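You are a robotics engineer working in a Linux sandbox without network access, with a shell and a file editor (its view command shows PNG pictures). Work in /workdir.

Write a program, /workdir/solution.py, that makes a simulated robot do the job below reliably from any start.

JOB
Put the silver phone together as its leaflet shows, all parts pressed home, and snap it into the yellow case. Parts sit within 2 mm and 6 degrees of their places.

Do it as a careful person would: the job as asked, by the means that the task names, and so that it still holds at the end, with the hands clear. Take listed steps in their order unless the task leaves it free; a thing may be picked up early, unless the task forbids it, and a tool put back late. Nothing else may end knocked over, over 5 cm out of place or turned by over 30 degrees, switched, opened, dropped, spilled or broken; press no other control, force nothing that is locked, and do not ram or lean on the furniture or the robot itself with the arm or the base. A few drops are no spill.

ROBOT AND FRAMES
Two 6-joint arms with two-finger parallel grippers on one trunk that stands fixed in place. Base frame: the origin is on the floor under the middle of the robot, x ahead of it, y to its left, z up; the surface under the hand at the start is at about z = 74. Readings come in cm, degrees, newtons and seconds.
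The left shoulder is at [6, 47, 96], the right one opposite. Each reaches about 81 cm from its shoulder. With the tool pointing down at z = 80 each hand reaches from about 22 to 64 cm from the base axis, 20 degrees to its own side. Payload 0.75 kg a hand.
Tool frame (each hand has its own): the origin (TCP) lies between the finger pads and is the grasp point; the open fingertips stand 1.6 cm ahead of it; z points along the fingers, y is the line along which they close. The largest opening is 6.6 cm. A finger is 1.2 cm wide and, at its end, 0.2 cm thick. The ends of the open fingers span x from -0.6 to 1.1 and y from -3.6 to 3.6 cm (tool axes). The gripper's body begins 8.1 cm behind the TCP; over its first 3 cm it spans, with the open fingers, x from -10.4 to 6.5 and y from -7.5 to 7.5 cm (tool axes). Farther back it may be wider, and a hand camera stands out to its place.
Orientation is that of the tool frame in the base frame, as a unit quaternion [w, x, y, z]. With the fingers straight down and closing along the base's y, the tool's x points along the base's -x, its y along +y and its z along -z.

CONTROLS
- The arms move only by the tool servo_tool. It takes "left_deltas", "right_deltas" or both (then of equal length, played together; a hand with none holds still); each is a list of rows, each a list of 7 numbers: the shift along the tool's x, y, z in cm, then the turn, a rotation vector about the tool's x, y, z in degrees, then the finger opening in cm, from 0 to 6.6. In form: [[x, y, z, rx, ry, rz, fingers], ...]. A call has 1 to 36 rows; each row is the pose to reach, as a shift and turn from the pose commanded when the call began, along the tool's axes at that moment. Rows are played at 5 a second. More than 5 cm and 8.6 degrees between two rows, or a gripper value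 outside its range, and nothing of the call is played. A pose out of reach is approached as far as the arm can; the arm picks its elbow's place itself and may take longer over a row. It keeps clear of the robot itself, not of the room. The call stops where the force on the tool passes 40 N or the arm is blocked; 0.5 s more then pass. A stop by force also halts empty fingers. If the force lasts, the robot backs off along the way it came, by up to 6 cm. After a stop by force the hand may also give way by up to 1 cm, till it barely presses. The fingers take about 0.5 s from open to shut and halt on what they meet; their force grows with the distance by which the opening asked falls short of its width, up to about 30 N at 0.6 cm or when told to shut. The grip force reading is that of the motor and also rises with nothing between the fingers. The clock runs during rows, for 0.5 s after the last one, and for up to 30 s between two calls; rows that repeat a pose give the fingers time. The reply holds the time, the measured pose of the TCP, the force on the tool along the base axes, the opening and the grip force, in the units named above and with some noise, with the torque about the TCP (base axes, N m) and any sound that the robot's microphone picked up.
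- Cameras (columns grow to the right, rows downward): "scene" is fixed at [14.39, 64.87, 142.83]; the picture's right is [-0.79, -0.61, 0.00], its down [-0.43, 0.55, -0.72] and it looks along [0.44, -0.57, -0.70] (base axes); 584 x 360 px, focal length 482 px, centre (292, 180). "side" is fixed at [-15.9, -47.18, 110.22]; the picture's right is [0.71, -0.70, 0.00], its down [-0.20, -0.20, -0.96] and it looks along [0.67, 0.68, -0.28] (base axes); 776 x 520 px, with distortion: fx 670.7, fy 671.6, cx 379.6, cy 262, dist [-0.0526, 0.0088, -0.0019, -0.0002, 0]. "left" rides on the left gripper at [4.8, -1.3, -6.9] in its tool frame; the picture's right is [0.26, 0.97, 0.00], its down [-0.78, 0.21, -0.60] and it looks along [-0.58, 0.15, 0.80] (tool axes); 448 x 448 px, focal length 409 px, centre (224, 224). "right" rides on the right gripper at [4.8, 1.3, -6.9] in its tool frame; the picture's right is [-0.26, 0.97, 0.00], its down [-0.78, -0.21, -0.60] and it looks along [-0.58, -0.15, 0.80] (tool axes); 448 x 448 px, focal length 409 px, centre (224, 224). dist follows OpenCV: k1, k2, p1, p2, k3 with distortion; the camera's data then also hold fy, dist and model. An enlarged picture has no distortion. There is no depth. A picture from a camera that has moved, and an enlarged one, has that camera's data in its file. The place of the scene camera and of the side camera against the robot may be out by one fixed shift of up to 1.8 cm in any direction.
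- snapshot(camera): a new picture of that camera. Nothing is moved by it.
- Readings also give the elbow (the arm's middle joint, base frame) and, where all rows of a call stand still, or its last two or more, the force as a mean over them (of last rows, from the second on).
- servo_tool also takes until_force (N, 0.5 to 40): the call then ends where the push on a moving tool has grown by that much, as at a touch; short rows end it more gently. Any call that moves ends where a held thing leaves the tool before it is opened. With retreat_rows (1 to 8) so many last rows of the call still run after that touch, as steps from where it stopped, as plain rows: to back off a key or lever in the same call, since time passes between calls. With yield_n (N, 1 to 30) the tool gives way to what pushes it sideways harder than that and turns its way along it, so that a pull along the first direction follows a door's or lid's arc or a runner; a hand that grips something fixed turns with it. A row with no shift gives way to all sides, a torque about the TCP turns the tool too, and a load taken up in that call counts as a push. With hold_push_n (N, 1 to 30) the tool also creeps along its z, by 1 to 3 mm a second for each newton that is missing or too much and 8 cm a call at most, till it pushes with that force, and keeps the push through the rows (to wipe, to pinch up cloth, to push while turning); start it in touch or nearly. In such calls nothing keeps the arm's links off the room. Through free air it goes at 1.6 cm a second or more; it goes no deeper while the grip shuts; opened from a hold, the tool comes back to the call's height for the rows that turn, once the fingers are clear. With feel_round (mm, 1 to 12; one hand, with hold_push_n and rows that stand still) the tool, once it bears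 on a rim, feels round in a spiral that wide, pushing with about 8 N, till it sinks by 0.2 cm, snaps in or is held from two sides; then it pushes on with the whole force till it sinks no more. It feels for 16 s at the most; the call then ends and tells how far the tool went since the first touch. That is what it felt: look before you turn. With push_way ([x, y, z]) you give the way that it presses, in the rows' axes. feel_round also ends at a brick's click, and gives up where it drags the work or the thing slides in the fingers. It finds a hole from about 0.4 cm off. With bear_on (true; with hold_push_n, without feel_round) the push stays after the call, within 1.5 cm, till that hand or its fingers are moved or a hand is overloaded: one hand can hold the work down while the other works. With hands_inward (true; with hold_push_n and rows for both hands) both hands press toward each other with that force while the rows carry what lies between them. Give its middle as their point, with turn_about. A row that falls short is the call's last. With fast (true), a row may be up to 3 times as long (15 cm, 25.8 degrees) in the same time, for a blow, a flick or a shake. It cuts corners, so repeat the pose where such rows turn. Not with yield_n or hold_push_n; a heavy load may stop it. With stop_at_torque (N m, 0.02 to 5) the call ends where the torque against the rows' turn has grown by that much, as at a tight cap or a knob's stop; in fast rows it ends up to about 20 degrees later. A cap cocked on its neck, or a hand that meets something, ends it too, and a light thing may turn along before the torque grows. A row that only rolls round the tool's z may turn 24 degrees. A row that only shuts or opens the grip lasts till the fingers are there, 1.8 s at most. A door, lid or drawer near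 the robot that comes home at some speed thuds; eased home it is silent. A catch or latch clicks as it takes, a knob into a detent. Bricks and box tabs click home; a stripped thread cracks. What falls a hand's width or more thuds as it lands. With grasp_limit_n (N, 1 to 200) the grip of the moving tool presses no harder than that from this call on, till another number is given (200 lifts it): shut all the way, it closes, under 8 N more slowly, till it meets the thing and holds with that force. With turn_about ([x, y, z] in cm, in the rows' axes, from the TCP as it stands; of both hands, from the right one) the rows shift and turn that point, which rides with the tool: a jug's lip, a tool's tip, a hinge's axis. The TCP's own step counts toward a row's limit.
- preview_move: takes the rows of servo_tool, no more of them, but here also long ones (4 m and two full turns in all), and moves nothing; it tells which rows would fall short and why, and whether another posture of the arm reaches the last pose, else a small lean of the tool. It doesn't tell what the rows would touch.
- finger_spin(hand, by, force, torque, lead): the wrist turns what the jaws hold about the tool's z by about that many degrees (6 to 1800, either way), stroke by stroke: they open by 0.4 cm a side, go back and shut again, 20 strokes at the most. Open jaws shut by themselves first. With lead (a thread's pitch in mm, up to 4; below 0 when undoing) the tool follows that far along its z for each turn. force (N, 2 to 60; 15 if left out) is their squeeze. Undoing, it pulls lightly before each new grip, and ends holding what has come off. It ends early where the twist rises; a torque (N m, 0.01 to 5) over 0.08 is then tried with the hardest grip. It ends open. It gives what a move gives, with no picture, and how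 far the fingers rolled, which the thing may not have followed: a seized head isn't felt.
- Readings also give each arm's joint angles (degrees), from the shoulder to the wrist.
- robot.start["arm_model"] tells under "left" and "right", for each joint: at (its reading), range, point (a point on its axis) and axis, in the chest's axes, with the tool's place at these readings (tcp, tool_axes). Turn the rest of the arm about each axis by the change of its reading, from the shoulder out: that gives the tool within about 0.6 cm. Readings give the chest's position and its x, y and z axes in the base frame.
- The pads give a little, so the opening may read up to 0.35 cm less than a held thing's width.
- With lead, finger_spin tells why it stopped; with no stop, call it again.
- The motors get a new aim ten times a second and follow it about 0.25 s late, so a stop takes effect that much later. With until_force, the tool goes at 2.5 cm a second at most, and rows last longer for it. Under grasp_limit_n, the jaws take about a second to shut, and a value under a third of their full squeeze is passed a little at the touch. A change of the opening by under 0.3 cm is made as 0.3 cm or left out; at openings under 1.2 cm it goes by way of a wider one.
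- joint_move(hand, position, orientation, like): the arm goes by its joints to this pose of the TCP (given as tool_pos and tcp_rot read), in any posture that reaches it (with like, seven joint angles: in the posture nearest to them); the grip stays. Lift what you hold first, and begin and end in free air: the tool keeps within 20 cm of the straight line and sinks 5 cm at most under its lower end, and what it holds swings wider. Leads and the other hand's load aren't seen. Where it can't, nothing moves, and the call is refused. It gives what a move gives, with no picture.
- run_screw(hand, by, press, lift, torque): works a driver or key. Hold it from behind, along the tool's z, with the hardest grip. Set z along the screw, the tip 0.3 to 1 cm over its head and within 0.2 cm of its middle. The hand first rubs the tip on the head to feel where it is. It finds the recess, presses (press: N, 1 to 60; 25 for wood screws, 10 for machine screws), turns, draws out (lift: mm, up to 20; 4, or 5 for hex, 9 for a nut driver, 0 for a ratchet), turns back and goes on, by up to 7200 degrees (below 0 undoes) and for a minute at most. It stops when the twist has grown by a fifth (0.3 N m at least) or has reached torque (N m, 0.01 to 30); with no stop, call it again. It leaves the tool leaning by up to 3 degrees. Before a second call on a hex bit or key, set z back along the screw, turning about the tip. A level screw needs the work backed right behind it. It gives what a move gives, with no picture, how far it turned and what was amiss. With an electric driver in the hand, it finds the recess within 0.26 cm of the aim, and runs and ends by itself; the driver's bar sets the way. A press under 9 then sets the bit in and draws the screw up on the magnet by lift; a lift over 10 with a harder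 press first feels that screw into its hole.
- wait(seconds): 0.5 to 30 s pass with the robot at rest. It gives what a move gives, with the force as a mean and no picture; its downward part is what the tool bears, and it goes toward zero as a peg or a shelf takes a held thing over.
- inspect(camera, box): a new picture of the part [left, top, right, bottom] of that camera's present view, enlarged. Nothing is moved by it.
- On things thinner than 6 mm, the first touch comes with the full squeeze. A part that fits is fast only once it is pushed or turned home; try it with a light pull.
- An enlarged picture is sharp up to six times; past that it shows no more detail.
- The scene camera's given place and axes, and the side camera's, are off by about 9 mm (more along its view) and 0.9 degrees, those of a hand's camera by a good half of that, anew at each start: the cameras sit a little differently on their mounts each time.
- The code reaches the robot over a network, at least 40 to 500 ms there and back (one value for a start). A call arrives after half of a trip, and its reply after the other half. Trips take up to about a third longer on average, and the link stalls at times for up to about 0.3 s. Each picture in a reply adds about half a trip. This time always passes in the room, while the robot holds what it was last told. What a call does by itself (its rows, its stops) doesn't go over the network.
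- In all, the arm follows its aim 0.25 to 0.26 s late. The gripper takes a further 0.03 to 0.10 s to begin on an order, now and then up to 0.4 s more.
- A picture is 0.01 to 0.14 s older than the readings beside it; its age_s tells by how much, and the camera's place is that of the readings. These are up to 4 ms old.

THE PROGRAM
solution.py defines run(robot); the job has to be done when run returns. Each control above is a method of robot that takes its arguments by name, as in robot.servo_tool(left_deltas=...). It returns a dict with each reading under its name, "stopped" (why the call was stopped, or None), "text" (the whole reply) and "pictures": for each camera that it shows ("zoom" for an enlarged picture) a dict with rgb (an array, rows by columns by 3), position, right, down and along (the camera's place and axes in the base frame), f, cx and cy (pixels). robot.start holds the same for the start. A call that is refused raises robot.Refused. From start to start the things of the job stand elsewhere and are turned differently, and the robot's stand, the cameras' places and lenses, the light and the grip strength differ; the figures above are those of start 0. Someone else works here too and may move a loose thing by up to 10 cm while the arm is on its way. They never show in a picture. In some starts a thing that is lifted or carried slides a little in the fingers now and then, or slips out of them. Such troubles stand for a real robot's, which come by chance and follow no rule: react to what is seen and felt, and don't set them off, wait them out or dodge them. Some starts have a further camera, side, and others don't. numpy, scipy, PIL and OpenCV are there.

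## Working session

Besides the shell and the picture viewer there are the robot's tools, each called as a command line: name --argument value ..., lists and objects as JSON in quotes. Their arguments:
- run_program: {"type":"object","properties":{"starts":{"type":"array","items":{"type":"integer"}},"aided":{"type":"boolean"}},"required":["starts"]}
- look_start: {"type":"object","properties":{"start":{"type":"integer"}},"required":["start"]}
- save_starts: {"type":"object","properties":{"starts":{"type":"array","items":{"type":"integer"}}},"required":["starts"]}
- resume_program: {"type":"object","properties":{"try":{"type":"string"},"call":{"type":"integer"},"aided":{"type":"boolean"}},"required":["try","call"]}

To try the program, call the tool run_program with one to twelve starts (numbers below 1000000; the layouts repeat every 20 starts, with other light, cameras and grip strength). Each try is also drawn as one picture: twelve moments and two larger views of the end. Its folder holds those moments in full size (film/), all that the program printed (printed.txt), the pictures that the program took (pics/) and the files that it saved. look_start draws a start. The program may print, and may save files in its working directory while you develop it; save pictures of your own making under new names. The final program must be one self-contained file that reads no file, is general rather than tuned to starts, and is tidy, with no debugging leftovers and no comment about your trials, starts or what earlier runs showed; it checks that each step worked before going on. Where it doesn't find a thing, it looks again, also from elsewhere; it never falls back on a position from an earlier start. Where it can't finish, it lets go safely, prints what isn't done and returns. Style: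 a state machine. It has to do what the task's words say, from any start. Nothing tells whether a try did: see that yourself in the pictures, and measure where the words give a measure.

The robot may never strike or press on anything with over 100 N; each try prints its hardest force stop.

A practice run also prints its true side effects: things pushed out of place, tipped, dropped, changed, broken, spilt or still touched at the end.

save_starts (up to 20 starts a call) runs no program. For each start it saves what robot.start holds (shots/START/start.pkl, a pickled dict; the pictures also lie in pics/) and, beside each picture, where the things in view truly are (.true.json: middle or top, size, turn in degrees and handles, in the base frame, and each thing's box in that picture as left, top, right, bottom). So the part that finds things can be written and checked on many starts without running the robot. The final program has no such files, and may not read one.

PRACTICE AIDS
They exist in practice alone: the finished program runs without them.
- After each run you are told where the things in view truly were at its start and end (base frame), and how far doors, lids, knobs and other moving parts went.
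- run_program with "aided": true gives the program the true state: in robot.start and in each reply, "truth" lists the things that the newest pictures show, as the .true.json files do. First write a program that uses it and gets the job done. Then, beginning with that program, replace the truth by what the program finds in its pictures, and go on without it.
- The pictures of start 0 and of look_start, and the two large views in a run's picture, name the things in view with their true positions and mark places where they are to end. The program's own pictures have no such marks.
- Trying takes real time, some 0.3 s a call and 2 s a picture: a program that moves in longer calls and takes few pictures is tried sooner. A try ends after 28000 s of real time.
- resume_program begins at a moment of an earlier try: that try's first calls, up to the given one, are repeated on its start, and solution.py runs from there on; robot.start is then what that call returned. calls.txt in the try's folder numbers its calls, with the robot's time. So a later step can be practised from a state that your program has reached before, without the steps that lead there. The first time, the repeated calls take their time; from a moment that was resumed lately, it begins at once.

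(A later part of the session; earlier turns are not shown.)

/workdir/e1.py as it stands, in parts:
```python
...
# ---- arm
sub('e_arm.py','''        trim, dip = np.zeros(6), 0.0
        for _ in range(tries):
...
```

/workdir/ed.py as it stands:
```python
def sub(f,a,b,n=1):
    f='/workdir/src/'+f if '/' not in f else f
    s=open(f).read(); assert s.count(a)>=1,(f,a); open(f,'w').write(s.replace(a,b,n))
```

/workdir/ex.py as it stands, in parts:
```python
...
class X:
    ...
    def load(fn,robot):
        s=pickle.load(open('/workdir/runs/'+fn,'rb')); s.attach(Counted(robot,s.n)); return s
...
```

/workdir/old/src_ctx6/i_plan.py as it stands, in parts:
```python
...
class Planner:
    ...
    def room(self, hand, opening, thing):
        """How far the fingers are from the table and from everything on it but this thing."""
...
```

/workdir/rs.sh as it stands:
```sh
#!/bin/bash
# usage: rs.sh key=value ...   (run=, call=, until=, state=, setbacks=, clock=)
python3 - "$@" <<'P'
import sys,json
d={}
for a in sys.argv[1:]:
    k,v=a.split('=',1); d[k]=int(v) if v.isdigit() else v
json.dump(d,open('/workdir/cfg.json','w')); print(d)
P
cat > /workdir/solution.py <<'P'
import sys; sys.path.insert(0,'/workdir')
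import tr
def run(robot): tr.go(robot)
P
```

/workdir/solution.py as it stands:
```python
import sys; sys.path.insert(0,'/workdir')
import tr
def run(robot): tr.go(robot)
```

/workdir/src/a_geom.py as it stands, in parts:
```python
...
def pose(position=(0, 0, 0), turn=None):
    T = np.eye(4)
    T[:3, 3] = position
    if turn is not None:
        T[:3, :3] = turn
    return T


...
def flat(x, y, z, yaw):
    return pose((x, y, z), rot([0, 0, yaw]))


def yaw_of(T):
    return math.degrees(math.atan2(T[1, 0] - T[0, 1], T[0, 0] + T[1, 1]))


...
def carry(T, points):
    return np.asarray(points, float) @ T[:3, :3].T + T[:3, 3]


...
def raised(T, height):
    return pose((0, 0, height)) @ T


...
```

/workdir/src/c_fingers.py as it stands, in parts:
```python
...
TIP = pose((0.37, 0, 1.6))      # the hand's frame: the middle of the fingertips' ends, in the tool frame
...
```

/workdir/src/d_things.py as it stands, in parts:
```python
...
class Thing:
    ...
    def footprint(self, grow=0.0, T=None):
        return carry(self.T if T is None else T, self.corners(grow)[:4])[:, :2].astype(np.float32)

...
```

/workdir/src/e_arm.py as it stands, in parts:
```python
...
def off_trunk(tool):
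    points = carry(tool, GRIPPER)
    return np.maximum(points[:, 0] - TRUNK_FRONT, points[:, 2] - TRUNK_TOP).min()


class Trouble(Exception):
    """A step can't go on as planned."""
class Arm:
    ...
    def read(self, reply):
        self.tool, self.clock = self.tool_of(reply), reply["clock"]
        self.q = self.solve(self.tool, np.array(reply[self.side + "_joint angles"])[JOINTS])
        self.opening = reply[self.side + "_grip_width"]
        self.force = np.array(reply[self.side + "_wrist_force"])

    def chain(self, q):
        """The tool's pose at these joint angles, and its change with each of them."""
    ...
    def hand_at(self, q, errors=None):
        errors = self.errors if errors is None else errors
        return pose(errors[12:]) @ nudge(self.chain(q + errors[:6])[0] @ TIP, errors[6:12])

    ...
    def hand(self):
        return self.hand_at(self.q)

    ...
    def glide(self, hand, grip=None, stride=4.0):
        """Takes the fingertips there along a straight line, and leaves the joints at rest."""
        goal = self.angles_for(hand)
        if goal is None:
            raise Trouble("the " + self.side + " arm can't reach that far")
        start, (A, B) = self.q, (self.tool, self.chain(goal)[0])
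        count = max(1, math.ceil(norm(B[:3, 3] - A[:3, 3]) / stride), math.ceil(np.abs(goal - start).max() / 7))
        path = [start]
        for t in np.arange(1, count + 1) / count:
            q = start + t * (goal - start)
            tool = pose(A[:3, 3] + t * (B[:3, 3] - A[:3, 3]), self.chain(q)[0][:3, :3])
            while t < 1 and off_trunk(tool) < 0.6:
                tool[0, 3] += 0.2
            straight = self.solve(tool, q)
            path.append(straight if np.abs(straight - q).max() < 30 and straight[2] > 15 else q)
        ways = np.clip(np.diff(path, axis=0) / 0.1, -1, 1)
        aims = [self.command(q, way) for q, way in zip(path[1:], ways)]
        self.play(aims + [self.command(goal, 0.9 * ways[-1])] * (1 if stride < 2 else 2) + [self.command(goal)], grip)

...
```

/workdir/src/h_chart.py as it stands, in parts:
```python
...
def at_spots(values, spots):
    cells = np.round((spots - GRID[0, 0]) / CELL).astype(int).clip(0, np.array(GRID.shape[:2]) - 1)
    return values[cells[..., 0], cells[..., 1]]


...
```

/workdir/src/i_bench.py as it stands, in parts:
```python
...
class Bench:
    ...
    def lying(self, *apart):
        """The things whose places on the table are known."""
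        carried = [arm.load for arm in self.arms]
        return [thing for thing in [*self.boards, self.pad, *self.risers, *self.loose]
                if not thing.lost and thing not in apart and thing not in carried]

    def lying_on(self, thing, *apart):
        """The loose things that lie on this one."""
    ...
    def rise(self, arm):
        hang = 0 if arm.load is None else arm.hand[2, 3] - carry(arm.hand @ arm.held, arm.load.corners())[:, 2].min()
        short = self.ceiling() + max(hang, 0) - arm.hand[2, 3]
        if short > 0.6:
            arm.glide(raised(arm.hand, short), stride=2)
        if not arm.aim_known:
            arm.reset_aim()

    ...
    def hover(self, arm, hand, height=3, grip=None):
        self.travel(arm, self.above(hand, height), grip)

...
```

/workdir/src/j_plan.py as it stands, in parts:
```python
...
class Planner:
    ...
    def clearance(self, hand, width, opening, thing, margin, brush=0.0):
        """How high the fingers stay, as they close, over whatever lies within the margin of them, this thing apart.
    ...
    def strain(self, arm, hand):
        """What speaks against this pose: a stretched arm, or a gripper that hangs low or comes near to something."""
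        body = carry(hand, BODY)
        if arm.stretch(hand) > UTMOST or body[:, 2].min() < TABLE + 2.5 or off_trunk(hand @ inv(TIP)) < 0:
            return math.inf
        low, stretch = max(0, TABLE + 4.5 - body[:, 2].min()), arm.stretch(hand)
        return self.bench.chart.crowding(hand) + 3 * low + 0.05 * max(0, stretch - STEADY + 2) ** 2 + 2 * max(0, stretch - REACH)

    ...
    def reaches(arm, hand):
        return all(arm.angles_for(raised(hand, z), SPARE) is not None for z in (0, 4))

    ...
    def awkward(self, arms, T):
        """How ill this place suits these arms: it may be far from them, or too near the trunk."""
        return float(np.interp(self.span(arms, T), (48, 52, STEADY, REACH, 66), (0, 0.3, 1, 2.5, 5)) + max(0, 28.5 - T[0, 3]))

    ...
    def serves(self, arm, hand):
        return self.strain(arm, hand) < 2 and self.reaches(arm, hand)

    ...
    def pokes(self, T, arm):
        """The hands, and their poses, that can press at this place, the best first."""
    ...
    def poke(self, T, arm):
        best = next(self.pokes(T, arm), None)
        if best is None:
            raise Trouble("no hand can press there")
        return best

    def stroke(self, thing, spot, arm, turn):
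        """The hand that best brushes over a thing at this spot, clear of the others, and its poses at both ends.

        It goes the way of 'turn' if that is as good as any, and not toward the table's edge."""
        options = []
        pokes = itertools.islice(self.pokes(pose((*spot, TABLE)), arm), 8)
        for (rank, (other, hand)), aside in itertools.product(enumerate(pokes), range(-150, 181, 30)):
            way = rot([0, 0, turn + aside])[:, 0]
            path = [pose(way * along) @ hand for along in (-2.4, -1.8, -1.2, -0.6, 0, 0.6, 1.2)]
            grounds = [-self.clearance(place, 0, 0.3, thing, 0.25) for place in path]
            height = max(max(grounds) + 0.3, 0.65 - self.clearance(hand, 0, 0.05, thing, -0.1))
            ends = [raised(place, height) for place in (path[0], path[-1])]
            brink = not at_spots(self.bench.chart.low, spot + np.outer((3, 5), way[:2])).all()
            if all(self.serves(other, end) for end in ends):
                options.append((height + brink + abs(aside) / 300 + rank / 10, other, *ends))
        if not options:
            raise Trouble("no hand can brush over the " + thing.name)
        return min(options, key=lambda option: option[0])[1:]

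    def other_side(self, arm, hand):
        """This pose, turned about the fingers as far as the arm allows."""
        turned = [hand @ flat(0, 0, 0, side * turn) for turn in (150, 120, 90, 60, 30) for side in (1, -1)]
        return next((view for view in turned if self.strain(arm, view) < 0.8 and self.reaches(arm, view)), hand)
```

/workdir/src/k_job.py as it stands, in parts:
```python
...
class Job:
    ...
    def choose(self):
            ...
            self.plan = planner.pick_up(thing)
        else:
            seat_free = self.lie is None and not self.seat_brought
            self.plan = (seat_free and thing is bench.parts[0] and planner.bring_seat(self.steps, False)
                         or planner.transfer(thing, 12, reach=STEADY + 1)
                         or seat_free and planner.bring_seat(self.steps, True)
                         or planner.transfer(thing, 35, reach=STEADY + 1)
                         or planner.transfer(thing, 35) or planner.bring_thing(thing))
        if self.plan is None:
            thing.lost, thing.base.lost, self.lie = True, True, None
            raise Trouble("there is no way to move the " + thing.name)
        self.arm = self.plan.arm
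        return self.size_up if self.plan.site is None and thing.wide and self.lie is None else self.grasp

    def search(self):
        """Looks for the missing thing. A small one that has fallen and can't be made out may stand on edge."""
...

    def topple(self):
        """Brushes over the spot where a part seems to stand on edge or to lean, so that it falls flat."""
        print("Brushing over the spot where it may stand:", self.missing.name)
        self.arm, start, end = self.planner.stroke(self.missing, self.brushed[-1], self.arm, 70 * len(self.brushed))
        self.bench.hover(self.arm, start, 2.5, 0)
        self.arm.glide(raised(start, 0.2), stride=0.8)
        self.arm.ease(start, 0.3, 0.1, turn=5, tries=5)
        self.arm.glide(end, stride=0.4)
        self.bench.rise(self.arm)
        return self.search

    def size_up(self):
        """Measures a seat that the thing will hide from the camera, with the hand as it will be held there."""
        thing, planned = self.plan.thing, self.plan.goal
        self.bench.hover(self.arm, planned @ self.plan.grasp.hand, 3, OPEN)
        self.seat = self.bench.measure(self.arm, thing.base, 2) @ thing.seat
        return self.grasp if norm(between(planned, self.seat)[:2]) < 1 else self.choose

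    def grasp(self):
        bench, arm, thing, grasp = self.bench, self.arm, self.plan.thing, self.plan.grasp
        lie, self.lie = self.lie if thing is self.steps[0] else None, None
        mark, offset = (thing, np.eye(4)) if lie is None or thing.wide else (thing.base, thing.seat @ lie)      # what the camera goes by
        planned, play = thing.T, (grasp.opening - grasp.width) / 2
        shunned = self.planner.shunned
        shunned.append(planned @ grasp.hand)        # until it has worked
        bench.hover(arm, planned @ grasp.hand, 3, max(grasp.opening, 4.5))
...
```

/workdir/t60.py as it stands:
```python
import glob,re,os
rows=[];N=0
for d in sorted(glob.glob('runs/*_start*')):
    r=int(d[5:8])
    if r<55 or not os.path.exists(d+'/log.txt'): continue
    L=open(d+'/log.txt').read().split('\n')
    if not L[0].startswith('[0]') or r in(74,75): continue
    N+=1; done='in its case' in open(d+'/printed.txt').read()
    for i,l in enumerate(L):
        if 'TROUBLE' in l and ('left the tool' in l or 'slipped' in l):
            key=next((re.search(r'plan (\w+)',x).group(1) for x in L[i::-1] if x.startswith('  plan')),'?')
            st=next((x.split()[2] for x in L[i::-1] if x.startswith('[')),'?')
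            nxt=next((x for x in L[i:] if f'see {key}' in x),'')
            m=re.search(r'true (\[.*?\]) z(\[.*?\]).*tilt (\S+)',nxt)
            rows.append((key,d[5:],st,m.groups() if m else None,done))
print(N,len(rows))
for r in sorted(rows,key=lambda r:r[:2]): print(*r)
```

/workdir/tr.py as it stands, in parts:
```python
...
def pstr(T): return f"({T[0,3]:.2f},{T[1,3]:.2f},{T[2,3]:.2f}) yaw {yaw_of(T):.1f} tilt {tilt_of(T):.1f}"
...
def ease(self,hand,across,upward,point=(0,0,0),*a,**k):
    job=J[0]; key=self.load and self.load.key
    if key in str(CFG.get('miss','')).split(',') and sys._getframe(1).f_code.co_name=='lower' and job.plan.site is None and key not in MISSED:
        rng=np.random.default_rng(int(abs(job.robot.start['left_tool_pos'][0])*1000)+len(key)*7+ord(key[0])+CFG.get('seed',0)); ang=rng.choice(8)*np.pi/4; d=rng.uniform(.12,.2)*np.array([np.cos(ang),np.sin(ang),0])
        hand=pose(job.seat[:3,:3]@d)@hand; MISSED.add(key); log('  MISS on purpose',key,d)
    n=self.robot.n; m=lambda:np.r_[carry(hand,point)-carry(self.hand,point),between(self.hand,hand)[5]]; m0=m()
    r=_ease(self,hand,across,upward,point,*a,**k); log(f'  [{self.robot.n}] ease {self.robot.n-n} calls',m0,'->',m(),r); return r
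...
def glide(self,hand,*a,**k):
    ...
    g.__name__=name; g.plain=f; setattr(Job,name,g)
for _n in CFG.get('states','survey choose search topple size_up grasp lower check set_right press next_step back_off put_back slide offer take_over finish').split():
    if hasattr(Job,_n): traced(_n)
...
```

```bash
cd /workdir && cat > t62.py <<'E'
from dev import *
import tr
job,name,truth=pickle.load(open('/workdir/runs/083_start122/ck_389.pkl','rb'))
th=job.steps[0]; print(name,th.key,pstr:=tr.pstr(th.T),th.face_down,th.lost)
pl=job.planner; arm=job.bench.arms[0]
for g in th.grasps:
    if g.opening-g.width>0.5: continue
    h=th.T@g.hand
    s=pl.strain(arm,h)
    if s<math.inf: print(round(yaw_of(g.hand@DOWN)),g.lean,'strain %.1f'%s,'off %.1f'%off_trunk(h@inv(TIP)),'clear %.2f'%pl.clearance(h,g.width,g.opening,th,.06,.12),pl.reaches(arm,h))
E
python3 t62.py; grep -n "TIP\b\|TIP_HALF\|TIP_THICK\|FAR_EDGE\|OUTER_EDGE" src/c_fingers.py | head; python3 t60.py | tail -30
```

```text
choose earpiece (19.59,17.46,74.00) yaw 25.7 tilt 12.6 True False
5:TIP = pose((0.37, 0, 1.6))      # the hand's frame: the middle of the fingertips' ends, in the tool frame
6:TIP_HALF = 0.50                 # half a fingertip's width
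7:TIP_THICK = 0.153
8:OUTER_EDGE = np.array([0.198, 0.4385, -1])      # ways in which a finger's long edges run back from its tip
9:FAR_EDGE = np.array([-0.344, 0.092, -1])
15:    return np.array([[TIP_HALF, y + TIP_THICK, 0.02], [TIP_HALF, y, 0], [-TIP_HALF, y, 0]])
25:                             (outer, outer + 2.2 * OUTER_EDGE, (0, 1, 0), 20), (far, far + 2.2 * FAR_EDGE, (0, -1, 0), 20)]:
56:    wedge = [outer, inner, far, outer + 5.3 * OUTER_EDGE, (1.6, y + 0.3, -5.3), far + 5.3 * FAR_EDGE]
50 22
battery 073_start86 LOWER ('[43.3, 3.9]', '[74.0, 74.4]', '0') True
battery 073_start91 LOWER ('[40.6, 15.5]', '[74.0, 75.3]', '7') True
battery 082_start123 GRASP ('[41.0, 8.9]', '[74.0, 75.3]', '9') True
battery 082_start123 LOWER ('[28.5, -2.0]', '[74.2, 74.6]', '0') True
charger 073_start84 LOWER ('[34.9, -14.0]', '[74.0, 74.4]', '0') False
charger 073_start85 GRASP ('[49.9, -19.1]', '[75.3, 76.9]', '92') False
charger 073_start86 LOWER ('[29.5, 3.6]', '[74.0, 74.4]', '0') True
charger 082_start123 LOWER ('[37.8, -19.5]', '[74.0, 74.4]', '0') True
earpiece 060_start40 LOWER ('[32.3, 20.2]', '[74.0, 74.4]', '0') False
earpiece 066_start61 LOWER ('[30.9, 33.5]', '[74.1, 74.5]', '180') False
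earpiece 066_start64 SLIDE ('[28.8, 3.6]', '[74.1, 74.7]', '7') False
earpiece 071_start76 LOWER ('[41.4, 22.4]', '[74.0, 75.2]', '21') True
earpiece 071_start76 LOWER ('[36.5, 10.5]', '[74.0, 74.4]', '0') True
earpiece 073_start87 LOWER ('[35.2, 17.5]', '[74.0, 74.4]', '0') True
earpiece 082_start122 LOWER ('[20.4, 17.5]', '[74.0, 74.9]', '155') False
frame 071_start76 LOWER ('[33.9, 5.4]', '[74.0, 74.6]', '0') True
frame 073_start83 GRASP ('[30.0, -1.6]', '[74.0, 74.6]', '0') True
motor 060_start52 GRASP ('[30.3, 2.0]', '[74.1, 74.8]', '12') False
motor 060_start52 GRASP ('[29.9, 2.0]', '[74.1, 74.8]', '12') False
screen 071_start74 GRASP ('[46.8, -18.8]', '[75.3, 75.6]', '0') True
screen 073_start84 LOWER ('[45.0, -24.8]', '[74.4, 75.7]', '10') False
shield 066_start67 GRASP ('[51.0, 24.4]', '[75.3, 75.4]', '0') False
```

```bash
cd /workdir && python3 - <<'E'
from ed import sub
sub('j_plan.py','''    def other_side(self, arm, hand):''','''    def haul(self, thing, arm):
        """The hand that can drag a thing by its top to a handier spot nearby, and its poses at both ends."""
        arm, hand = self.poke(flat(*carry(thing.T, (0, 0, thing.size[2])), yaw_of(thing.T)), arm)
        options = []
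        for turn in range(0, 360, 20):
            way = rot([0, 0, turn])[:, 0]
            rubs = sum(cv2.intersectConvexConvex(thing.footprint(along / 5, pose(way * along) @ thing.T), other.footprint())[0]
                       for along in (1, 2, 3, 4) for other in self.bench.lying(thing))
            end = pose(way * 4) @ hand
            if self.serves(arm, end) and at_spots(self.bench.chart.low, end[:2, 3] + 2 * way[:2]):
                options.append((rubs + self.awkward([arm], end), end))
        if not options:
            raise Trouble("no hand can drag the " + thing.name)
        return arm, hand, min(options, key=lambda option: option[0])[1]

    def other_side(self, arm, hand):''')
sub('k_job.py','''        if self.plan is None:
            thing.lost, thing.base.lost, self.lie = True, True, None
            raise Trouble("there is no way to move the " + thing.name)
''','''        if self.plan is None:
            self.missing, self.lie = [*in_the_way, thing][0], None
            if self.setbacks >= 2 and not any(self.missing in bench.lying_on(other) for other in bench.lying() if other in bench.loose):
                return self.drag
            thing.lost, thing.base.lost = True, True
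            raise Trouble("there is no way to move the " + self.missing.name)
''')
sub('k_job.py','''    def size_up(self):''','''    def drag(self):
        """Drags a thing that no hand can take to where there is more room."""
        thing = self.missing
        print("Dragging it into the open:", thing.name)
        self.arm, start, end = self.planner.haul(thing, self.arm)
        self.setbacks, thing.lost = self.setbacks + 1, True
        self.bench.hover(self.arm, start, 2.5, 0)
        self.arm.glide(raised(start, 0.5), stride=0.8)
        self.arm.ease(raised(start, 0.4), 0.1, 0.2, turn=5, tries=5)
        for stage in (raised(start, -0.35), raised(end, -0.35), raised(end, 1.5)):
            self.arm.glide(stage, stride=0.4)
        thing.T = end @ inv(start) @ thing.T
        return self.search

    def size_up(self):''')
s=open('tr.py').read().replace("search topple size_up","search topple drag size_up"); open('tr.py','w').write(s)
E
./rs.sh run=082_start122 call=197 steps=1
```

```text
{'run': '082_start122', 'call': 197, 'steps': 1}
```

resume_program --try "082_start122" --call 197 --aided true

```text
start 122: the program ran to its end; ended at 552 s after 174 calls; force stops 0; side effects: none; picture: runs/084_start122/film.png
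truly, at the start (base frame, cm): yellow phone case middle [37.8, -0.3, 74.4], turned -79.0 degrees; earpiece speaker middle [22.9, 24.0, 75.5], turned 23.0 degrees; square loudspeaker middle [26.9, -23.8, 75.5], turned -79.0 degrees; vibration motor middle [29.1, -28.9, 75.5], turned 13.0 degrees; silver phone frame middle [27.9, -0.6, 74.3], turned -94.0 degrees; green logic board middle [34.4, 17.5, 75.4], turned -67.0 degrees; steel shield lid middle [33.5, 23.1, 75.4], turned -53.0 degrees; camera module middle [31.2, 27.5, 75.5], turned -76.0 degrees; blue charging board middle [24.8, -18.8, 75.5], turned -59.0 degrees; slim red battery middle [40.8, 2.6, 75.0], turned -69.0 degrees; black touch screen middle [34.7, -20.5, 75.4], turned -70.0 degrees; square parts board middle [31.5, -21.8, 74.6], turned -67.0 degrees; square parts board middle [28.9, 20.6, 74.6], turned -67.0 degrees; white touch screen middle [48.4, -58.8, 75.4], turned -87.0 degrees; open red phone middle [40.2, -58.8, 75.6], turned -93.0 degrees; long parts board middle [44.3, -58.8, 74.6], turned -90.0 degrees
truly, at the end (base frame, cm): yellow phone case middle [37.8, -0.3, 74.4], turned -79.0 degrees; earpiece speaker middle [26.8, 0.7, 74.3], turned 107.0 degrees; square loudspeaker middle [26.9, -23.8, 75.5], turned -79.0 degrees; vibration motor middle [29.1, -28.9, 75.5], turned 13.0 degrees; silver phone frame middle [29.5, -3.8, 74.3], turned -73.0 degrees; green logic board middle [28.6, -1.1, 74.3], turned -73.0 degrees; steel shield lid middle [28.5, -1.1, 74.5], turned -73.0 degrees; camera module middle [31.1, 27.5, 75.5], turned -76.0 degrees; blue charging board middle [24.8, -18.8, 75.5], turned -59.0 degrees; slim red battery middle [40.8, 2.6, 75.0], turned -69.0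 degrees; black touch screen middle [34.7, -20.5, 75.4], turned -70.0 degrees; square parts board middle [28.9, 20.6, 74.6], turned -67.0 degrees; square parts board middle [31.5, -21.8, 74.6], turned -67.0 degrees; green plug middle [37.2, 47.1, 74.5], turned -90.0 degrees; green lead middle [25.9, 50.5, 74.2]; smartphone leaflet middle [62.3, -4.1, 87.3], turned -104.0 degrees
[197] choose earpiece: Setback: there is no way to move the earpiece
Brushing over the spot where it may stand: earpiece
[221] search earpiece: Setback: stopped in row 7 (left hand): the arm was blocked (arm near the robot's body); the commanded pose is now the measured one
Dragging it into the open: earpiece
[243] search earpiece: Setback: stopped in row 7 (left hand): the arm was blocked (arm near the robot's body); the commanded pose is now the measured one
Pressed home: earpiece
stopped by cfg
calls 371 pics 57 clock 552
```

```bash
cd /workdir && grep -n "DRAG" -A22 runs/084_start122/log.txt | cut -c1-200 | head -40; cat > t63.py <<'E'
from dev import *
import tr
rec=pickle.load(open('/workdir/runs/084_start122/rec.pkl','rb'))
job,name,truth=pickle.load(open('/workdir/runs/084_start122/ck_220.pkl','rb'))
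arm=job.bench.arms[0]
for r in rec:
    if r['n'] in (221,243):
        print(r['n'],r['q0'],r['q'],'off',off_trunk(r['tool']))
        for q in r['aims']:
            T=arm.chain(q)[0]; P=carry(T,GRIPPER); k=np.argmin(np.maximum(P[:,0]-TRUNK_FRONT,P[:,2]-TRUNK_TOP)); print('  ',q,T[:3,3],'%.1f'%off_trunk(T),k,P[k],'wrist',carry(T,(0,0,-20)))
E
python3 t63.py
```

```text
30:[235] t=347 DRAG earpiece
31-  [238] ease 1 calls [-0.1   0.03 -0.12 -0.01] -> [-0.07  0.05 -0.03 -0.12] -0.02731540672193944
32-[241] t=362 SEARCH earpiece
33-  [243] stopped: stopped in row 7 (left hand): the arm was blocked (arm near the robot's body); the commanded pose is now the measured one
34-  TROUBLE stopped in row 7 (left hand): the arm was blocked (arm near the robot's body); the commanded pose is now the measured one
35-[243] t=366 BACK_OFF earpiece
36-[244] t=366 CHOOSE earpiece
37-[244] t=366 SEARCH earpiece
38-  [250] pick_out earpiece face [(0.37, [24.3, 0.7, 74.3], 4), (0.46, [29.0, 3.2, 75.6], 8), (0.43, [28.4, 2.0, 75.4], 5), (0.48, [26.4, 2.7, 74.2], 6)]
39-  [252] pick_out earpiece back [(0.79, [25.9, 1.9, 74.8], 9, False), (0.78, [26.4, 1.3, 74.1], 7, False)]
40-  [258] pick_out earpiece face [(0.47, [26.2, 2.5, 74.2], 8), (0.46, [27.4, 1.2, 73.3], 4), (0.45, [25.4, 2.0, 73.8], 9), (0.4, [27.4, 0.8, 75.1], 9)]
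41-  [259] pick_out earpiece back [(0.97, [19.5, 17.5, 73.8], 7, True)]
42-  [259] see earpiece s0.97 v1.00 (19.55,17.51,73.78) yaw 23.5 tilt 6.7 moved [ 0.32  3.7  -0.7  -3.28 30.33  0.2 ] true [20.3, 17.3] z[74.0, 74.4] yaw -157.0 tilt 180
43-[259] t=376 CHOOSE earpiece
44-  plan earpiece left turn 180 at [-0.   -0.    0.42] lean -29 room 0.3 bite 0.10 cost 16.53 seat cpu 0.0
45-[259] t=376 GRASP earpiece
46-  [261] see earpiece s0.65 v1.00 (19.46,17.56,73.87) yaw 22.4 tilt 2.2 moved [-0.05  0.09 -0.13  4.49 -3.34 -1.06] true [20.3, 17.3] z[74.0, 74.4] yaw -157.0 tilt 180
47-  [263] see earpiece s0.64 v1.00 (19.46,17.57,73.93) yaw 23.0 tilt 0.0 moved [-0.02 -0.   -0.07  0.03 -0.03 -0.04] true [20.3, 17.3] z[74.0, 74.4] yaw -157.0 tilt 180
48-  [264] ease 0 calls [-0.03 -0.03 -0.09 -0.1 ] -> [-0.03 -0.03 -0.09 -0.1 ] -0.08933264491282955
49-  [267] ease 3 calls [-0.03 -0.03 -0.44 -0.1 ] -> [ 0.04 -0.03  0.02 -0.02] 0.02498306491264657
50-  [268] see earpiece s0.64 v0.95 (19.38,17.54,73.91) yaw 23.0 tilt 0.0 moved [-0.1   0.   -0.09  0.03  0.03  0.  ] true [20.3, 17.3] z[74.0, 74.4] yaw -157.0 tilt 180
51-  [268] follow earpiece s0.64 v0.95 [-0.09  0.   -0.01 -0.    0.05  0.04]
52-  [270] clasp left width 2.10 opening 2.03 force 8.7
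221 [  48.6    26.35  115.2    26.15   58.67 -146.5 ] [  51.6    20.28  116.83   20.35   60.93 -114.89] off 0.7742102260500445
   [  49.45   23.11  115.83   24.83   59.32 -139.58] [21.24 18.08 80.71] 2.0 8 [19.26 20.69 91.48] wrist [30.02 18.9  98.67]
   [  50.17   21.98  116.26   23.69   59.72 -132.87] [20.95 18.25 81.18] 1.4 8 [18.7  20.13 92.05] wrist [29.52 18.77 99.24]
   [  50.91   20.85  116.68   22.57   60.11 -126.14] [20.65 18.42 81.65] 0.9 8 [18.18 19.55 92.57] wrist [29.01 18.65 99.82]
   [  51.42   19.86  116.81   21.32   60.69 -119.52] [20.55 18.59 82.13] 1.1 8 [17.89 18.96 93.06] wrist [ 28.68  18.54 100.4 ]
   [  51.7    19.02  115.81   19.96   61.44 -113.02] [21.02 18.3  82.85] 1.7 7 [19.01 24.19 93.37] wrist [ 28.73  18.19 101.3 ]
   [  53.24   17.4   117.94   19.22   60.72 -105.86] [19.89 18.8  83.  ] 1.8 7 [17.29 23.94 93.78] wrist [ 27.39  18.34 101.54]
   [ 54.06  16.24 118.35  18.12  61.69 -99.07] [19.46 19.11 83.53] 2.2 8 [16.46 17.24 94.22] wrist [ 26.82  18.26 102.1 ]
   [ 54.89  15.07 118.76  17.02  62.1  -92.25] [19.16 19.28 84.  ] 2.0 6 [18.99 26.3  94.01] wrist [ 26.24  18.18 102.67]
   [ 55.74  13.9  119.16  15.93  62.5  -85.42] [18.86 19.45 84.47] 2.7 3 [20.03 12.23 93.02] wrist [ 25.65  18.12 103.23]
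   [ 56.62  12.72 119.56  14.85  62.91 -78.57] [18.57 19.62 84.94] 2.8 3 [20.15 12.17 93.22] wrist [ 25.05  18.07 103.79]
   [ 57.51  11.54 119.96  13.77  63.33 -71.7 ] [18.27 19.8  85.41] 3.0 3 [20.29 12.17 93.44] wrist [ 24.43  18.03 104.35]
   [ 58.43  10.35 120.34  12.7   63.75 -64.81] [17.98 19.97 85.87] 3.1 3 [20.44 12.24 93.68] wrist [ 23.81  18.01 104.9 ]
   [ 59.36   9.16 120.72  11.63  64.18 -57.9 ] [17.68 20.14 86.34] 3.3 3 [20.6  12.37 93.95] wrist [ 23.17  18.   105.45]
   [ 60.32   7.97 121.1   10.56  64.61 -50.98] [17.39 20.31 86.81] 3.5 3 [20.76 12.57 94.25] wrist [ 22.53  18.   106.  ]
   [ 61.29   6.78 121.46   9.51  65.06 -44.03] [17.09 20.49 87.28] 3.6 3 [20.92 12.83 94.59] wrist [ 21.87  18.01 106.54]
   [ 62.29   5.58 121.82   8.45  65.51 -37.06] [16.8  20.66 87.75] 3.8 3 [21.07 13.15 94.97] wrist [ 21.21  18.04 107.08]
   [ 63.31   4.39 122.16   7.4   65.97 -30.07] [16.51 20.83 88.22] 3.9 3 [21.2  13.53 95.38] wrist [ 20.54  18.08 107.61]
   [ 64.36   3.2  122.5    6.36  66.45 -23.07] [16.22 21.   88.68] 4.0 3 [21.31 13.97 95.84] wrist [ 19.86  18.14 108.14]
   [ 65.42   2.01 122.82   5.32  66.93 -16.04] [15.93 21.18 89.15] 4.3 3 [21.4  14.47 96.35] wrist [ 19.17  18.21 108.66]
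   [ 66.51   0.82 123.13   4.28  67.43  -8.99] [15.64 21.35 89.62] 4.9 3 [21.45 15.02 96.89] wrist [ 18.48  18.3  109.18]
   [ 67.62  -0.36 123.43   3.25  67.94  -1.92] [15.35 21.52 90.09] 5.5 3 [21.46 15.62 97.47] wrist [ 17.79  18.4  109.69]
   [ 68.76  -1.54 123.72   2.22  68.46   5.17] [15.06 21.69 90.56] 6.1 3 [21.42 16.26 98.08] wrist [ 17.09  18.52 110.2 ]
   [ 68.74  -1.45 123.68   2.24  68.43   5.15] [15.07 21.67 90.53] 6.1 3 [21.44 16.24 98.05] wrist [ 17.11  18.49 110.17]
   [ 68.74  -1.45 123.68   2.24  68.43   5.15] [15.07 21.67 90.53] 6.1 3 [21.44 16.24 98.05] wrist [ 17.11  18.49 110.17]
   [ 68.61  -0.65 123.3    2.4   68.17   4.94] [15.17 21.44 90.28] 5.8 3 [21.57 16.   97.77] wrist [ 17.28  18.23 109.9 ]
243 [  50.61   26.62  114.55   36.93   50.6  -129.1 ] [ 52.37  22.34 113.1   27.81  56.43 -99.8 ] off 0.5462449916715428
   [  51.31   23.55  113.91   34.85   52.03 -122.43] [21.79 12.87 81.22] 1.7 8 [18.97 14.74 91.96] wrist [29.58 17.54 99.04]
   [  51.91   22.61  113.86   32.98   53.18 -115.96] [21.48 13.12 81.74] 1.3 7 [18.65 20.33 91.2 ] wrist [29.25 17.31 99.68]
   [  52.32   21.82  113.39   31.     54.5  -109.57] [21.42 13.31 82.3 ] 1.0 7 [18.26 19.84 92.14] wrist [ 29.12  17.06 100.38]
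   [  52.09   21.32  112.45   28.83   56.2  -103.37] [21.85 13.61 82.84] 1.0 7 [18.35 19.41 93.02] wrist [ 29.42  16.91 101.05]
   [ 52.16  20.84 111.53  26.72  57.84 -97.23] [22.11 13.84 83.38] 1.9 7 [18.31 18.87 93.85] wrist [ 29.56  16.65 101.73]
   [ 54.76  18.77 114.37  25.74  56.97 -89.94] [20.13 14.37 83.52] 1.6 6 [18.87 22.36 92.69] wrist [ 27.46  16.61 102.  ]
   [ 55.59  17.79 113.82  23.98  58.59 -83.38] [19.89 14.44 84.27] 1.8 6 [18.14 21.88 93.81] wrist [ 27.07  16.23 102.85]
   [ 56.45  16.81 113.86  22.24  59.6  -76.79] [19.57 14.72 84.77] 2.7 6 [17.28 21.53 94.66] wrist [ 26.53  16.03 103.47]
   [ 57.36  15.81 113.93  20.51  60.6  -70.18] [19.25 14.99 85.26] 3.5 6 [16.42 21.13 95.45] wrist [ 25.95  15.84 104.09]
   [ 58.31  14.81 114.01  18.8   61.57 -63.54] [18.93 15.27 85.76] 3.9 8 [17.02 10.77 95.9 ] wrist [ 25.35  15.66 104.7 ]
   [ 59.29  13.81 114.1   17.09  62.52 -56.87] [18.61 15.55 86.25] 3.1 5 [20.35 22.52 95.06] wrist [ 24.71  15.5  105.3 ]
   [ 60.32  12.8  114.22  15.4   63.45 -50.17] [18.29 15.83 86.75] 3.9 5 [19.36 22.49 95.89] wrist [ 24.04  15.34 105.9 ]
   [ 61.39  11.78 114.35  13.71  64.37 -43.43] [17.97 16.11 87.24] 4.6 8 [16.67  9.94 96.57] wrist [ 23.34  15.21 106.48]
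   [ 62.5   10.77 114.49  12.04  65.27 -36.66] [17.66 16.38 87.73] 4.8 8 [16.6   9.76 96.77] wrist [ 22.62  15.09 107.06]
   [ 63.64   9.75 114.65  10.37  66.16 -29.85] [17.35 16.66 88.22] 4.9 0 [22.16 22.4  96.77] wrist [ 21.87  14.98 107.63]
   [ 64.83   8.73 114.78   8.7   67.03 -23.01] [17.05 16.92 88.73] 5.1 3 [22.39 10.26 96.06] wrist [ 21.1   14.89 108.21]
   [ 66.05   7.7  114.91   7.04  67.9  -16.12] [16.76 17.16 89.24] 5.1 3 [22.36 10.7  96.56] wrist [ 20.31  14.81 108.79]
   [ 67.31   6.69 115.04   5.38  68.76  -9.19] [16.47 17.4  89.76] 5.1 3 [22.3  11.18 97.1 ] wrist [ 19.49  14.76 109.35]
   [ 68.6    5.67 115.19   3.73  69.61  -2.23] [16.18 17.65 90.27] 5.7 3 [22.21 11.72 97.69] wrist [ 18.66  14.72 109.9 ]
   [ 69.94   4.66 115.35   2.09  70.47   4.79] [15.89 17.89 90.78] 6.3 3 [22.09 12.3  98.33] wrist [ 17.8   14.71 110.44]
   [ 69.92   4.75 115.31   2.1   70.44   4.76] [15.9  17.87 90.75] 6.3 3 [22.1  12.27 98.29] wrist [ 17.83  14.68 110.4 ]
   [ 69.92   4.75 115.31   2.1   70.44   4.76] [15.9  17.87 90.75] 6.3 3 [22.1  12.27 98.29] wrist [ 17.83  14.68 110.4 ]
   [ 69.79   5.61 114.93   2.27  70.18   4.56] [16.01 17.65 90.42] 5.9 3 [22.24 12.04 97.92] wrist [ 18.01  14.42 110.05]
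```

```bash
cd /workdir && python3 - <<'E'
from ed import sub
sub('e_arm.py','while t < 1 and off_trunk(tool) < 0.6:','while t < 1 and off_trunk(tool) < (0.6 if stride < 3 else 1.8):')
E
./rs.sh run=084_start122 call=259 state=drag until="choose earpiece"
```

```text
{'run': '084_start122', 'call': 259, 'state': 'drag', 'until': 'choose earpiece'}
```

resume_program --try "084_start122" --call 259 --aided true

```text
start 122: the program ran to its end; ended at 407 s after 23 calls; force stops 0; side effects: none; picture: runs/085_start122/film.png
truly, at the start (base frame, cm): yellow phone case middle [37.8, -0.3, 74.4], turned -79.0 degrees; earpiece speaker middle [22.9, 24.0, 75.5], turned 23.0 degrees; square loudspeaker middle [26.9, -23.8, 75.5], turned -79.0 degrees; vibration motor middle [29.1, -28.9, 75.5], turned 13.0 degrees; silver phone frame middle [27.9, -0.6, 74.3], turned -94.0 degrees; green logic board middle [34.4, 17.5, 75.4], turned -67.0 degrees; steel shield lid middle [33.5, 23.1, 75.4], turned -53.0 degrees; camera module middle [31.2, 27.5, 75.5], turned -76.0 degrees; blue charging board middle [24.8, -18.8, 75.5], turned -59.0 degrees; slim red battery middle [40.8, 2.6, 75.0], turned -69.0 degrees; black touch screen middle [34.7, -20.5, 75.4], turned -70.0 degrees; square parts board middle [31.5, -21.8, 74.6], turned -67.0 degrees; square parts board middle [28.9, 20.6, 74.6], turned -67.0 degrees; white touch screen middle [48.4, -58.8, 75.4], turned -87.0 degrees; open red phone middle [40.2, -58.8, 75.6], turned -93.0 degrees; long parts board middle [44.3, -58.8, 74.6], turned -90.0 degrees
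truly, at the end (base frame, cm): yellow phone case middle [37.8, -0.3, 74.4], turned -79.0 degrees; earpiece speaker middle [20.3, 17.2, 74.2], turned -157.0 degrees; square loudspeaker middle [26.9, -23.8, 75.5], turned -79.0 degrees; vibration motor middle [29.1, -28.9, 75.5], turned 13.0 degrees; silver phone frame middle [29.5, -3.6, 74.3], turned -73.0 degrees; green logic board middle [28.6, -0.8, 74.3], turned -73.0 degrees; steel shield lid middle [28.5, -0.9, 74.5], turned -73.0 degrees; camera module middle [31.1, 27.5, 75.5], turned -76.0 degrees; blue charging board middle [24.8, -18.8, 75.5], turned -59.0 degrees; slim red battery middle [40.8, 2.6, 75.0], turned -69.0 degrees; black touch screen middle [34.7, -20.5, 75.4], turned -70.0 degrees; square parts board middle [28.9, 20.6, 74.6], turned -67.0 degrees; square parts board middle [31.5, -21.8, 74.6], turned -67.0 degrees; green lead middle [25.9, 50.5, 74.2]; blue silicone pad middle [32.0, -58.8, 75.4], turned -88.0 degrees; open red phone middle [40.2, -58.8, 75.6], turned -93.0 degrees
Dragging it into the open: earpiece
stopped by cfg
calls 282 pics 13 clock 405
```

```bash
cd /workdir && cut -c1-200 runs/085_start122/log.txt; cat > t63.py <<'E'
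from dev import *
import tr,sys
rec=pickle.load(open(f'/workdir/runs/{sys.argv[1]}/rec.pkl','rb'))
job,name,truth=pickle.load(open('/workdir/runs/084_start122/ck_259.pkl','rb'))
arm=job.bench.arms[0]
for r in rec[:10]:
    print(r['n'],r['who'],arm.hand_at(r['q'])[:3,3],arm.hand_at(r['q'])[:3,2],r['force'])
E
python3 t63.py 085_start122
```

```text
[259] t=378 DRAG earpiece
  [262] ease 1 calls [-0.18  0.03 -0.09 -0.09] -> [-0.04  0.03 -0.03 -0.05] -0.02624791803378912
[265] t=392 SEARCH earpiece
  [273] pick_out earpiece face [(0.37, [24.0, 1.2, 75.0], 8), (0.4, [27.0, 0.8, 75.1], 2), (0.37, [28.9, 3.3, 75.6], 8), (0.43, [28.9, 1.3, 74.6], 10)]
  [275] pick_out earpiece back [(0.78, [25.9, 1.9, 74.9], 9, False), (0.78, [26.4, 1.3, 74.1], 6, False)]
  [281] pick_out earpiece face [(0.45, [27.6, -0.4, 73.8], 4), (0.45, [27.6, -0.4, 73.8], 4)]
  [282] pick_out earpiece back [(1.0, [19.6, 17.5, 74.0], 1, True)]
  [282] see earpiece s1.00 v1.00 (19.60,17.54,74.03) yaw 23.1 tilt 1.0 moved [ 0.98  3.88  0.4   4.24 -6.54 -0.48] true [20.3, 17.2] z[74.0, 74.4] yaw -157.0 tilt 180
260 glide [19.74 17.53 78.06] [-0.52 -0.23 -0.82] [ 0.3  0.6 -0.8]
261 glide [19.75 17.52 75.15] [-0.52 -0.23 -0.82] [ 3.3 -1.6 -1.8]
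262 ease [19.61 17.52 75.08] [-0.52 -0.22 -0.82] [-1.9  1.  -0.6]
263 glide [19.58 17.53 74.67] [-0.53 -0.23 -0.82] [-4.7  3.8  4. ]
264 glide [20.28 13.63 74.33] [-0.52 -0.22 -0.82] [-0.7  1.3  0.2]
265 glide [20.31 13.63 76.11] [-0.53 -0.22 -0.82] [ 2.3 -2.6 -1.3]
266 glide [20.32 13.65 77.69] [-0.53 -0.22 -0.82] [ 3.4 -2.5 -1.7]
268 glide [15.35 19.13 88.5 ] [-0.1   0.22 -0.97] [-0.2 -0.6 -0.1]
276 glide [21.33 20.91 88.45] [ 0.11  0.21 -0.97] [ 0.4  0.  -1. ]
```

```bash
cd /workdir && python3 - <<'E'
import re
from ed import sub
s=open('src/j_plan.py').read()
a=s.index('    def stroke(self'); b=s.index('    def other_side(')
s=s[:a]+'''    def sweeps(self, thing, spot, arm, turn):
        """Ways to pass the fingertips over this spot: each with its cost, its arm, its pose there and its direction."""
        for rank, (other, hand) in enumerate(itertools.islice(self.pokes(pose((*spot, TABLE)), arm), 8)):
            for aside in range(-150, 181, 30):
                way = rot([0, 0, turn + aside])[:, 0]
                brink = not at_spots(self.bench.chart.low, spot + np.outer((3, 5), way[:2])).all()
                yield rank / 10 + abs(aside) / 300 + brink, other, hand, way

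    def stroke(self, thing, spot, arm, turn):
        """The hand that best brushes over a thing at this spot, clear of the others, and its poses at both ends.

        It goes the way of 'turn' if that is as good as any."""
        options = []
        for cost, other, hand, way in self.sweeps(thing, spot, arm, turn):
            path = [pose(way * along) @ hand for along in np.linspace(-2.4, 1.2, 7)]
            ground = max(-self.clearance(place, 0, 0.3, thing, 0.25) for place in path)
            height = max(ground + 0.3, 0.65 - self.clearance(hand, 0, 0.05, thing, -0.1))
            options.append((cost + height, other, raised(path[0], height), raised(path[-1], height)))
        return self.cheapest(options, "no hand can brush over the " + thing.name)

    def push(self, thing, arm):
        """The hand that best pushes a thing to a handier spot nearby, and its poses at both ends."""
        spot, top, options = thing.T[:2, 3], carry(thing.T, (0, 0, thing.size[2]))[2] - TABLE, []
        for cost, other, hand, way in self.sweeps(thing, spot, arm, yaw_of(thing.T)):
            behind = np.max((spot - thing.footprint()) @ way[:2]) + 0.7
            path = [pose(way * along) @ hand for along in np.linspace(-behind, 3.7 - behind, 7)]
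            height = max(0.1 - self.clearance(place, 0, 0.3, thing, 0.15) for place in path)
            rubs = sum(cv2.intersectConvexConvex(thing.footprint(along / 5, pose(way * along) @ thing.T), near.footprint())[0]
                       for along in (1, 2, 3) for near in self.bench.lying(thing))
            if height < top - 0.1:
                cost += rubs + self.awkward([other], pose(way * 3) @ thing.T)
                options.append((cost, other, raised(path[0], height), raised(path[-1], height)))
        return self.cheapest(options, "no hand can push the " + thing.name)

    def cheapest(self, options, complaint):
        """The arm and the poses of the cheapest option that is within reach."""
        for _, arm, *ends in sorted(options, key=lambda option: option[0]):
            if all(self.serves(arm, end) for end in ends):
                return arm, *ends
        raise Trouble(complaint)

'''+s[b:]
s=s.replace("def sweeps(self, thing, spot, arm, turn)","def sweeps(self, spot, arm, turn)").replace("self.sweeps(thing, spot,","self.sweeps(spot,")
open('src/j_plan.py','w').write(s)
s=open('src/k_job.py').read()
a=s.index('    def topple(self'); b=s.index('    def size_up(')
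s=s[:a]+'''    def topple(self):
        """Brushes over the spot where a part seems to stand on edge or to lean, so that it falls flat."""
        print("Brushing over the spot where it may stand:", self.missing.name)
        self.sweep(*self.planner.stroke(self.missing, self.brushed[-1], self.arm, 70 * len(self.brushed)))
        return self.search

    def push(self):
        """Pushes a thing that no hand can take to where there is more room."""
        thing = self.missing
        print("Pushing it into the open:", thing.name)
        self.setbacks, thing.lost = self.setbacks + 1, True
        arm, start, end = self.planner.push(thing, self.arm)
        self.sweep(arm, start, end)
        thing.T = pose(0.7 * (end - start)[:3, 3]) @ thing.T
        return self.search

    def sweep(self, arm, start, end):
        self.arm = arm
        self.bench.hover(arm, start, 2.5, 0)
        arm.glide(raised(start, 0.2), stride=0.8)
        arm.ease(start, 0.2, 0.06, turn=5, tries=6)
        arm.glide(end, stride=0.4)
        self.bench.rise(arm)

'''+s[b:]
s=s.replace("return self.drag","return self.push")
open('src/k_job.py','w').write(s)
s=open('tr.py').read().replace("topple drag size_up","topple push size_up"); open('tr.py','w').write(s)
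E
./rs.sh run=084_start122 call=259 state=push until="choose earpiece"
```

```text
{'run': '084_start122', 'call': 259, 'state': 'push', 'until': 'choose earpiece'}
```

resume_program --try "084_start122" --call 259 --aided true

```text
start 122: the program ran to its end; ended at 399 s after 13 calls; force stops 0; side effects: none; picture: runs/086_start122/film.png
truly, at the start (base frame, cm): yellow phone case middle [37.8, -0.3, 74.4], turned -79.0 degrees; earpiece speaker middle [22.9, 24.0, 75.5], turned 23.0 degrees; square loudspeaker middle [26.9, -23.8, 75.5], turned -79.0 degrees; vibration motor middle [29.1, -28.9, 75.5], turned 13.0 degrees; silver phone frame middle [27.9, -0.6, 74.3], turned -94.0 degrees; green logic board middle [34.4, 17.5, 75.4], turned -67.0 degrees; steel shield lid middle [33.5, 23.1, 75.4], turned -53.0 degrees; camera module middle [31.2, 27.5, 75.5], turned -76.0 degrees; blue charging board middle [24.8, -18.8, 75.5], turned -59.0 degrees; slim red battery middle [40.8, 2.6, 75.0], turned -69.0 degrees; black touch screen middle [34.7, -20.5, 75.4], turned -70.0 degrees; square parts board middle [31.5, -21.8, 74.6], turned -67.0 degrees; square parts board middle [28.9, 20.6, 74.6], turned -67.0 degrees; white touch screen middle [48.4, -58.8, 75.4], turned -87.0 degrees; open red phone middle [40.2, -58.8, 75.6], turned -93.0 degrees; long parts board middle [44.3, -58.8, 74.6], turned -90.0 degrees
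truly, at the end (base frame, cm): yellow phone case middle [37.8, -0.3, 74.4], turned -79.0 degrees; earpiece speaker middle [20.8, 14.2, 74.2], turned 171.0 degrees; square loudspeaker middle [26.9, -23.8, 75.5], turned -79.0 degrees; vibration motor middle [29.1, -28.9, 75.5], turned 13.0 degrees; silver phone frame middle [29.5, -3.6, 74.3], turned -73.0 degrees; green logic board middle [28.6, -0.8, 74.3], turned -73.0 degrees; steel shield lid middle [28.5, -0.9, 74.5], turned -73.0 degrees; camera module middle [31.1, 27.5, 75.5], turned -76.0 degrees; blue charging board middle [24.8, -18.8, 75.5], turned -59.0 degrees; slim red battery middle [40.8, 2.6, 75.0], turned -69.0 degrees; black touch screen middle [34.7, -20.5, 75.4], turned -70.0 degrees; square parts board middle [28.9, 20.6, 74.6], turned -67.0 degrees; square parts board middle [31.5, -21.8, 74.6], turned -67.0 degrees; green lead middle [25.9, 50.5, 74.2]; blue silicone pad middle [32.0, -58.8, 75.4], turned -88.0 degrees; open red phone middle [40.2, -58.8, 75.6], turned -93.0 degrees
Pushing it into the open: earpiece
stopped by cfg
calls 272 pics 6 clock 397
```

```bash
cd /workdir && cut -c1-200 runs/086_start122/log.txt; python3 t63.py 086_start122
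```

```text
[259] t=378 PUSH earpiece
  [262] ease 1 calls [-0.11 -0.03 -0.17 -0.32] -> [-0.1   0.03 -0.   -0.06] -0.000322399506757165
[264] t=391 SEARCH earpiece
  [271] pick_out earpiece face [(0.42, [29.4, 2.0, 73.6], 5), (0.43, [26.0, 3.6, 76.1], 10), (0.48, [29.0, 3.4, 75.5], 7), (0.41, [28.3, 1.9, 74.8], 2)]
  [272] pick_out earpiece back [(0.96, [20.1, 14.6, 74.1], 3, True)]
  [272] see earpiece s1.00 v0.56 (20.12,14.56,74.07) yaw -8.4 tilt 3.0 moved [ -0.66  -0.35  -0.02   6.62  -7.04 -31.95] true [20.8, 14.2] z[74.0, 74.4] yaw 171.0 tilt 180
260 glide [19.01 19.12 78.05] [-0.48 -0.   -0.88] [-0.3  1.3 -0.2]
261 glide [18.95 19.15 74.67] [-0.48  0.   -0.88] [-0.2 -0.4  0. ]
262 ease [18.95 19.09 74.5 ] [-0.48 -0.   -0.88] [-0.9  0.2 -1.3]
263 glide [20.38 15.8  74.56] [-0.48  0.   -0.88] [-1.8  1.9 -0.2]
264 glide [20.36 15.86 77.8 ] [-0.48  0.   -0.88] [ 0.   0.2 -0.4]
266 glide [15.59 20.59 88.45] [-0.1   0.22 -0.97] [ 2.2 -2.3 -0.2]
```

```bash
cd /workdir; ./rs.sh run=082_start122 call=197 steps=1
```

```text
{'run': '082_start122', 'call': 197, 'steps': 1}
```

resume_program --try "082_start122" --call 197 --aided true

```text
start 122: the program ran to its end; ended at 447 s after 137 calls; force stops 0; side effects: none; picture: runs/087_start122/film.png
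truly, at the start (base frame, cm): yellow phone case middle [37.8, -0.3, 74.4], turned -79.0 degrees; earpiece speaker middle [22.9, 24.0, 75.5], turned 23.0 degrees; square loudspeaker middle [26.9, -23.8, 75.5], turned -79.0 degrees; vibration motor middle [29.1, -28.9, 75.5], turned 13.0 degrees; silver phone frame middle [27.9, -0.6, 74.3], turned -94.0 degrees; green logic board middle [34.4, 17.5, 75.4], turned -67.0 degrees; steel shield lid middle [33.5, 23.1, 75.4], turned -53.0 degrees; camera module middle [31.2, 27.5, 75.5], turned -76.0 degrees; blue charging board middle [24.8, -18.8, 75.5], turned -59.0 degrees; slim red battery middle [40.8, 2.6, 75.0], turned -69.0 degrees; black touch screen middle [34.7, -20.5, 75.4], turned -70.0 degrees; square parts board middle [31.5, -21.8, 74.6], turned -67.0 degrees; square parts board middle [28.9, 20.6, 74.6], turned -67.0 degrees; white touch screen middle [48.4, -58.8, 75.4], turned -87.0 degrees; open red phone middle [40.2, -58.8, 75.6], turned -93.0 degrees; long parts board middle [44.3, -58.8, 74.6], turned -90.0 degrees
truly, at the end (base frame, cm): yellow phone case middle [37.8, -0.3, 74.4], turned -79.0 degrees; earpiece speaker middle [20.3, 17.4, 74.2], turned -157.0 degrees; square loudspeaker middle [26.9, -23.8, 75.5], turned -79.0 degrees; vibration motor middle [29.1, -28.9, 75.5], turned 13.0 degrees; silver phone frame middle [29.5, -3.6, 74.3], turned -73.0 degrees; green logic board middle [28.6, -0.8, 74.3], turned -73.0 degrees; steel shield lid middle [28.5, -0.9, 74.5], turned -73.0 degrees; camera module middle [31.1, 27.5, 75.5], turned -76.0 degrees; blue charging board middle [24.8, -18.8, 75.5], turned -59.0 degrees; slim red battery middle [40.8, 2.6, 75.0], turned -69.0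 degrees; black touch screen middle [34.7, -20.5, 75.4], turned -70.0 degrees; square parts board middle [28.9, 20.6, 74.6], turned -67.0 degrees; square parts board middle [31.5, -21.8, 74.6], turned -67.0 degrees; green plug middle [37.2, 47.1, 74.5], turned -90.0 degrees; green lead middle [25.9, 50.5, 74.2]; green plug middle [37.2, 53.9, 74.5], turned -90.0 degrees
[197] choose earpiece: Setback: there is no way to move the earpiece
Brushing over the spot where it may stand: earpiece
Pushing it into the open: earpiece
[235] push earpiece: Setback: no hand can push the earpiece
Brushing over the spot where it may stand: earpiece
[254] search earpiece: Setback: the left arm fell short
Pushing it into the open: earpiece
[269] push earpiece: Setback: no hand can push the earpiece
Brushing over the spot where it may stand: earpiece
Pushing it into the open: earpiece
[305] push earpiece: Setback: no hand can push the earpiece
Pushing it into the open: earpiece
[318] push earpiece: Setback: no hand can push the earpiece
Pushing it into the open: earpiece
[332] push earpiece: Setback: no hand can push the earpiece
Not done: earpiece, camera module, charging board, vibration motor, loudspeaker, battery, screen, phone
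calls 334 pics 95 clock 447
```

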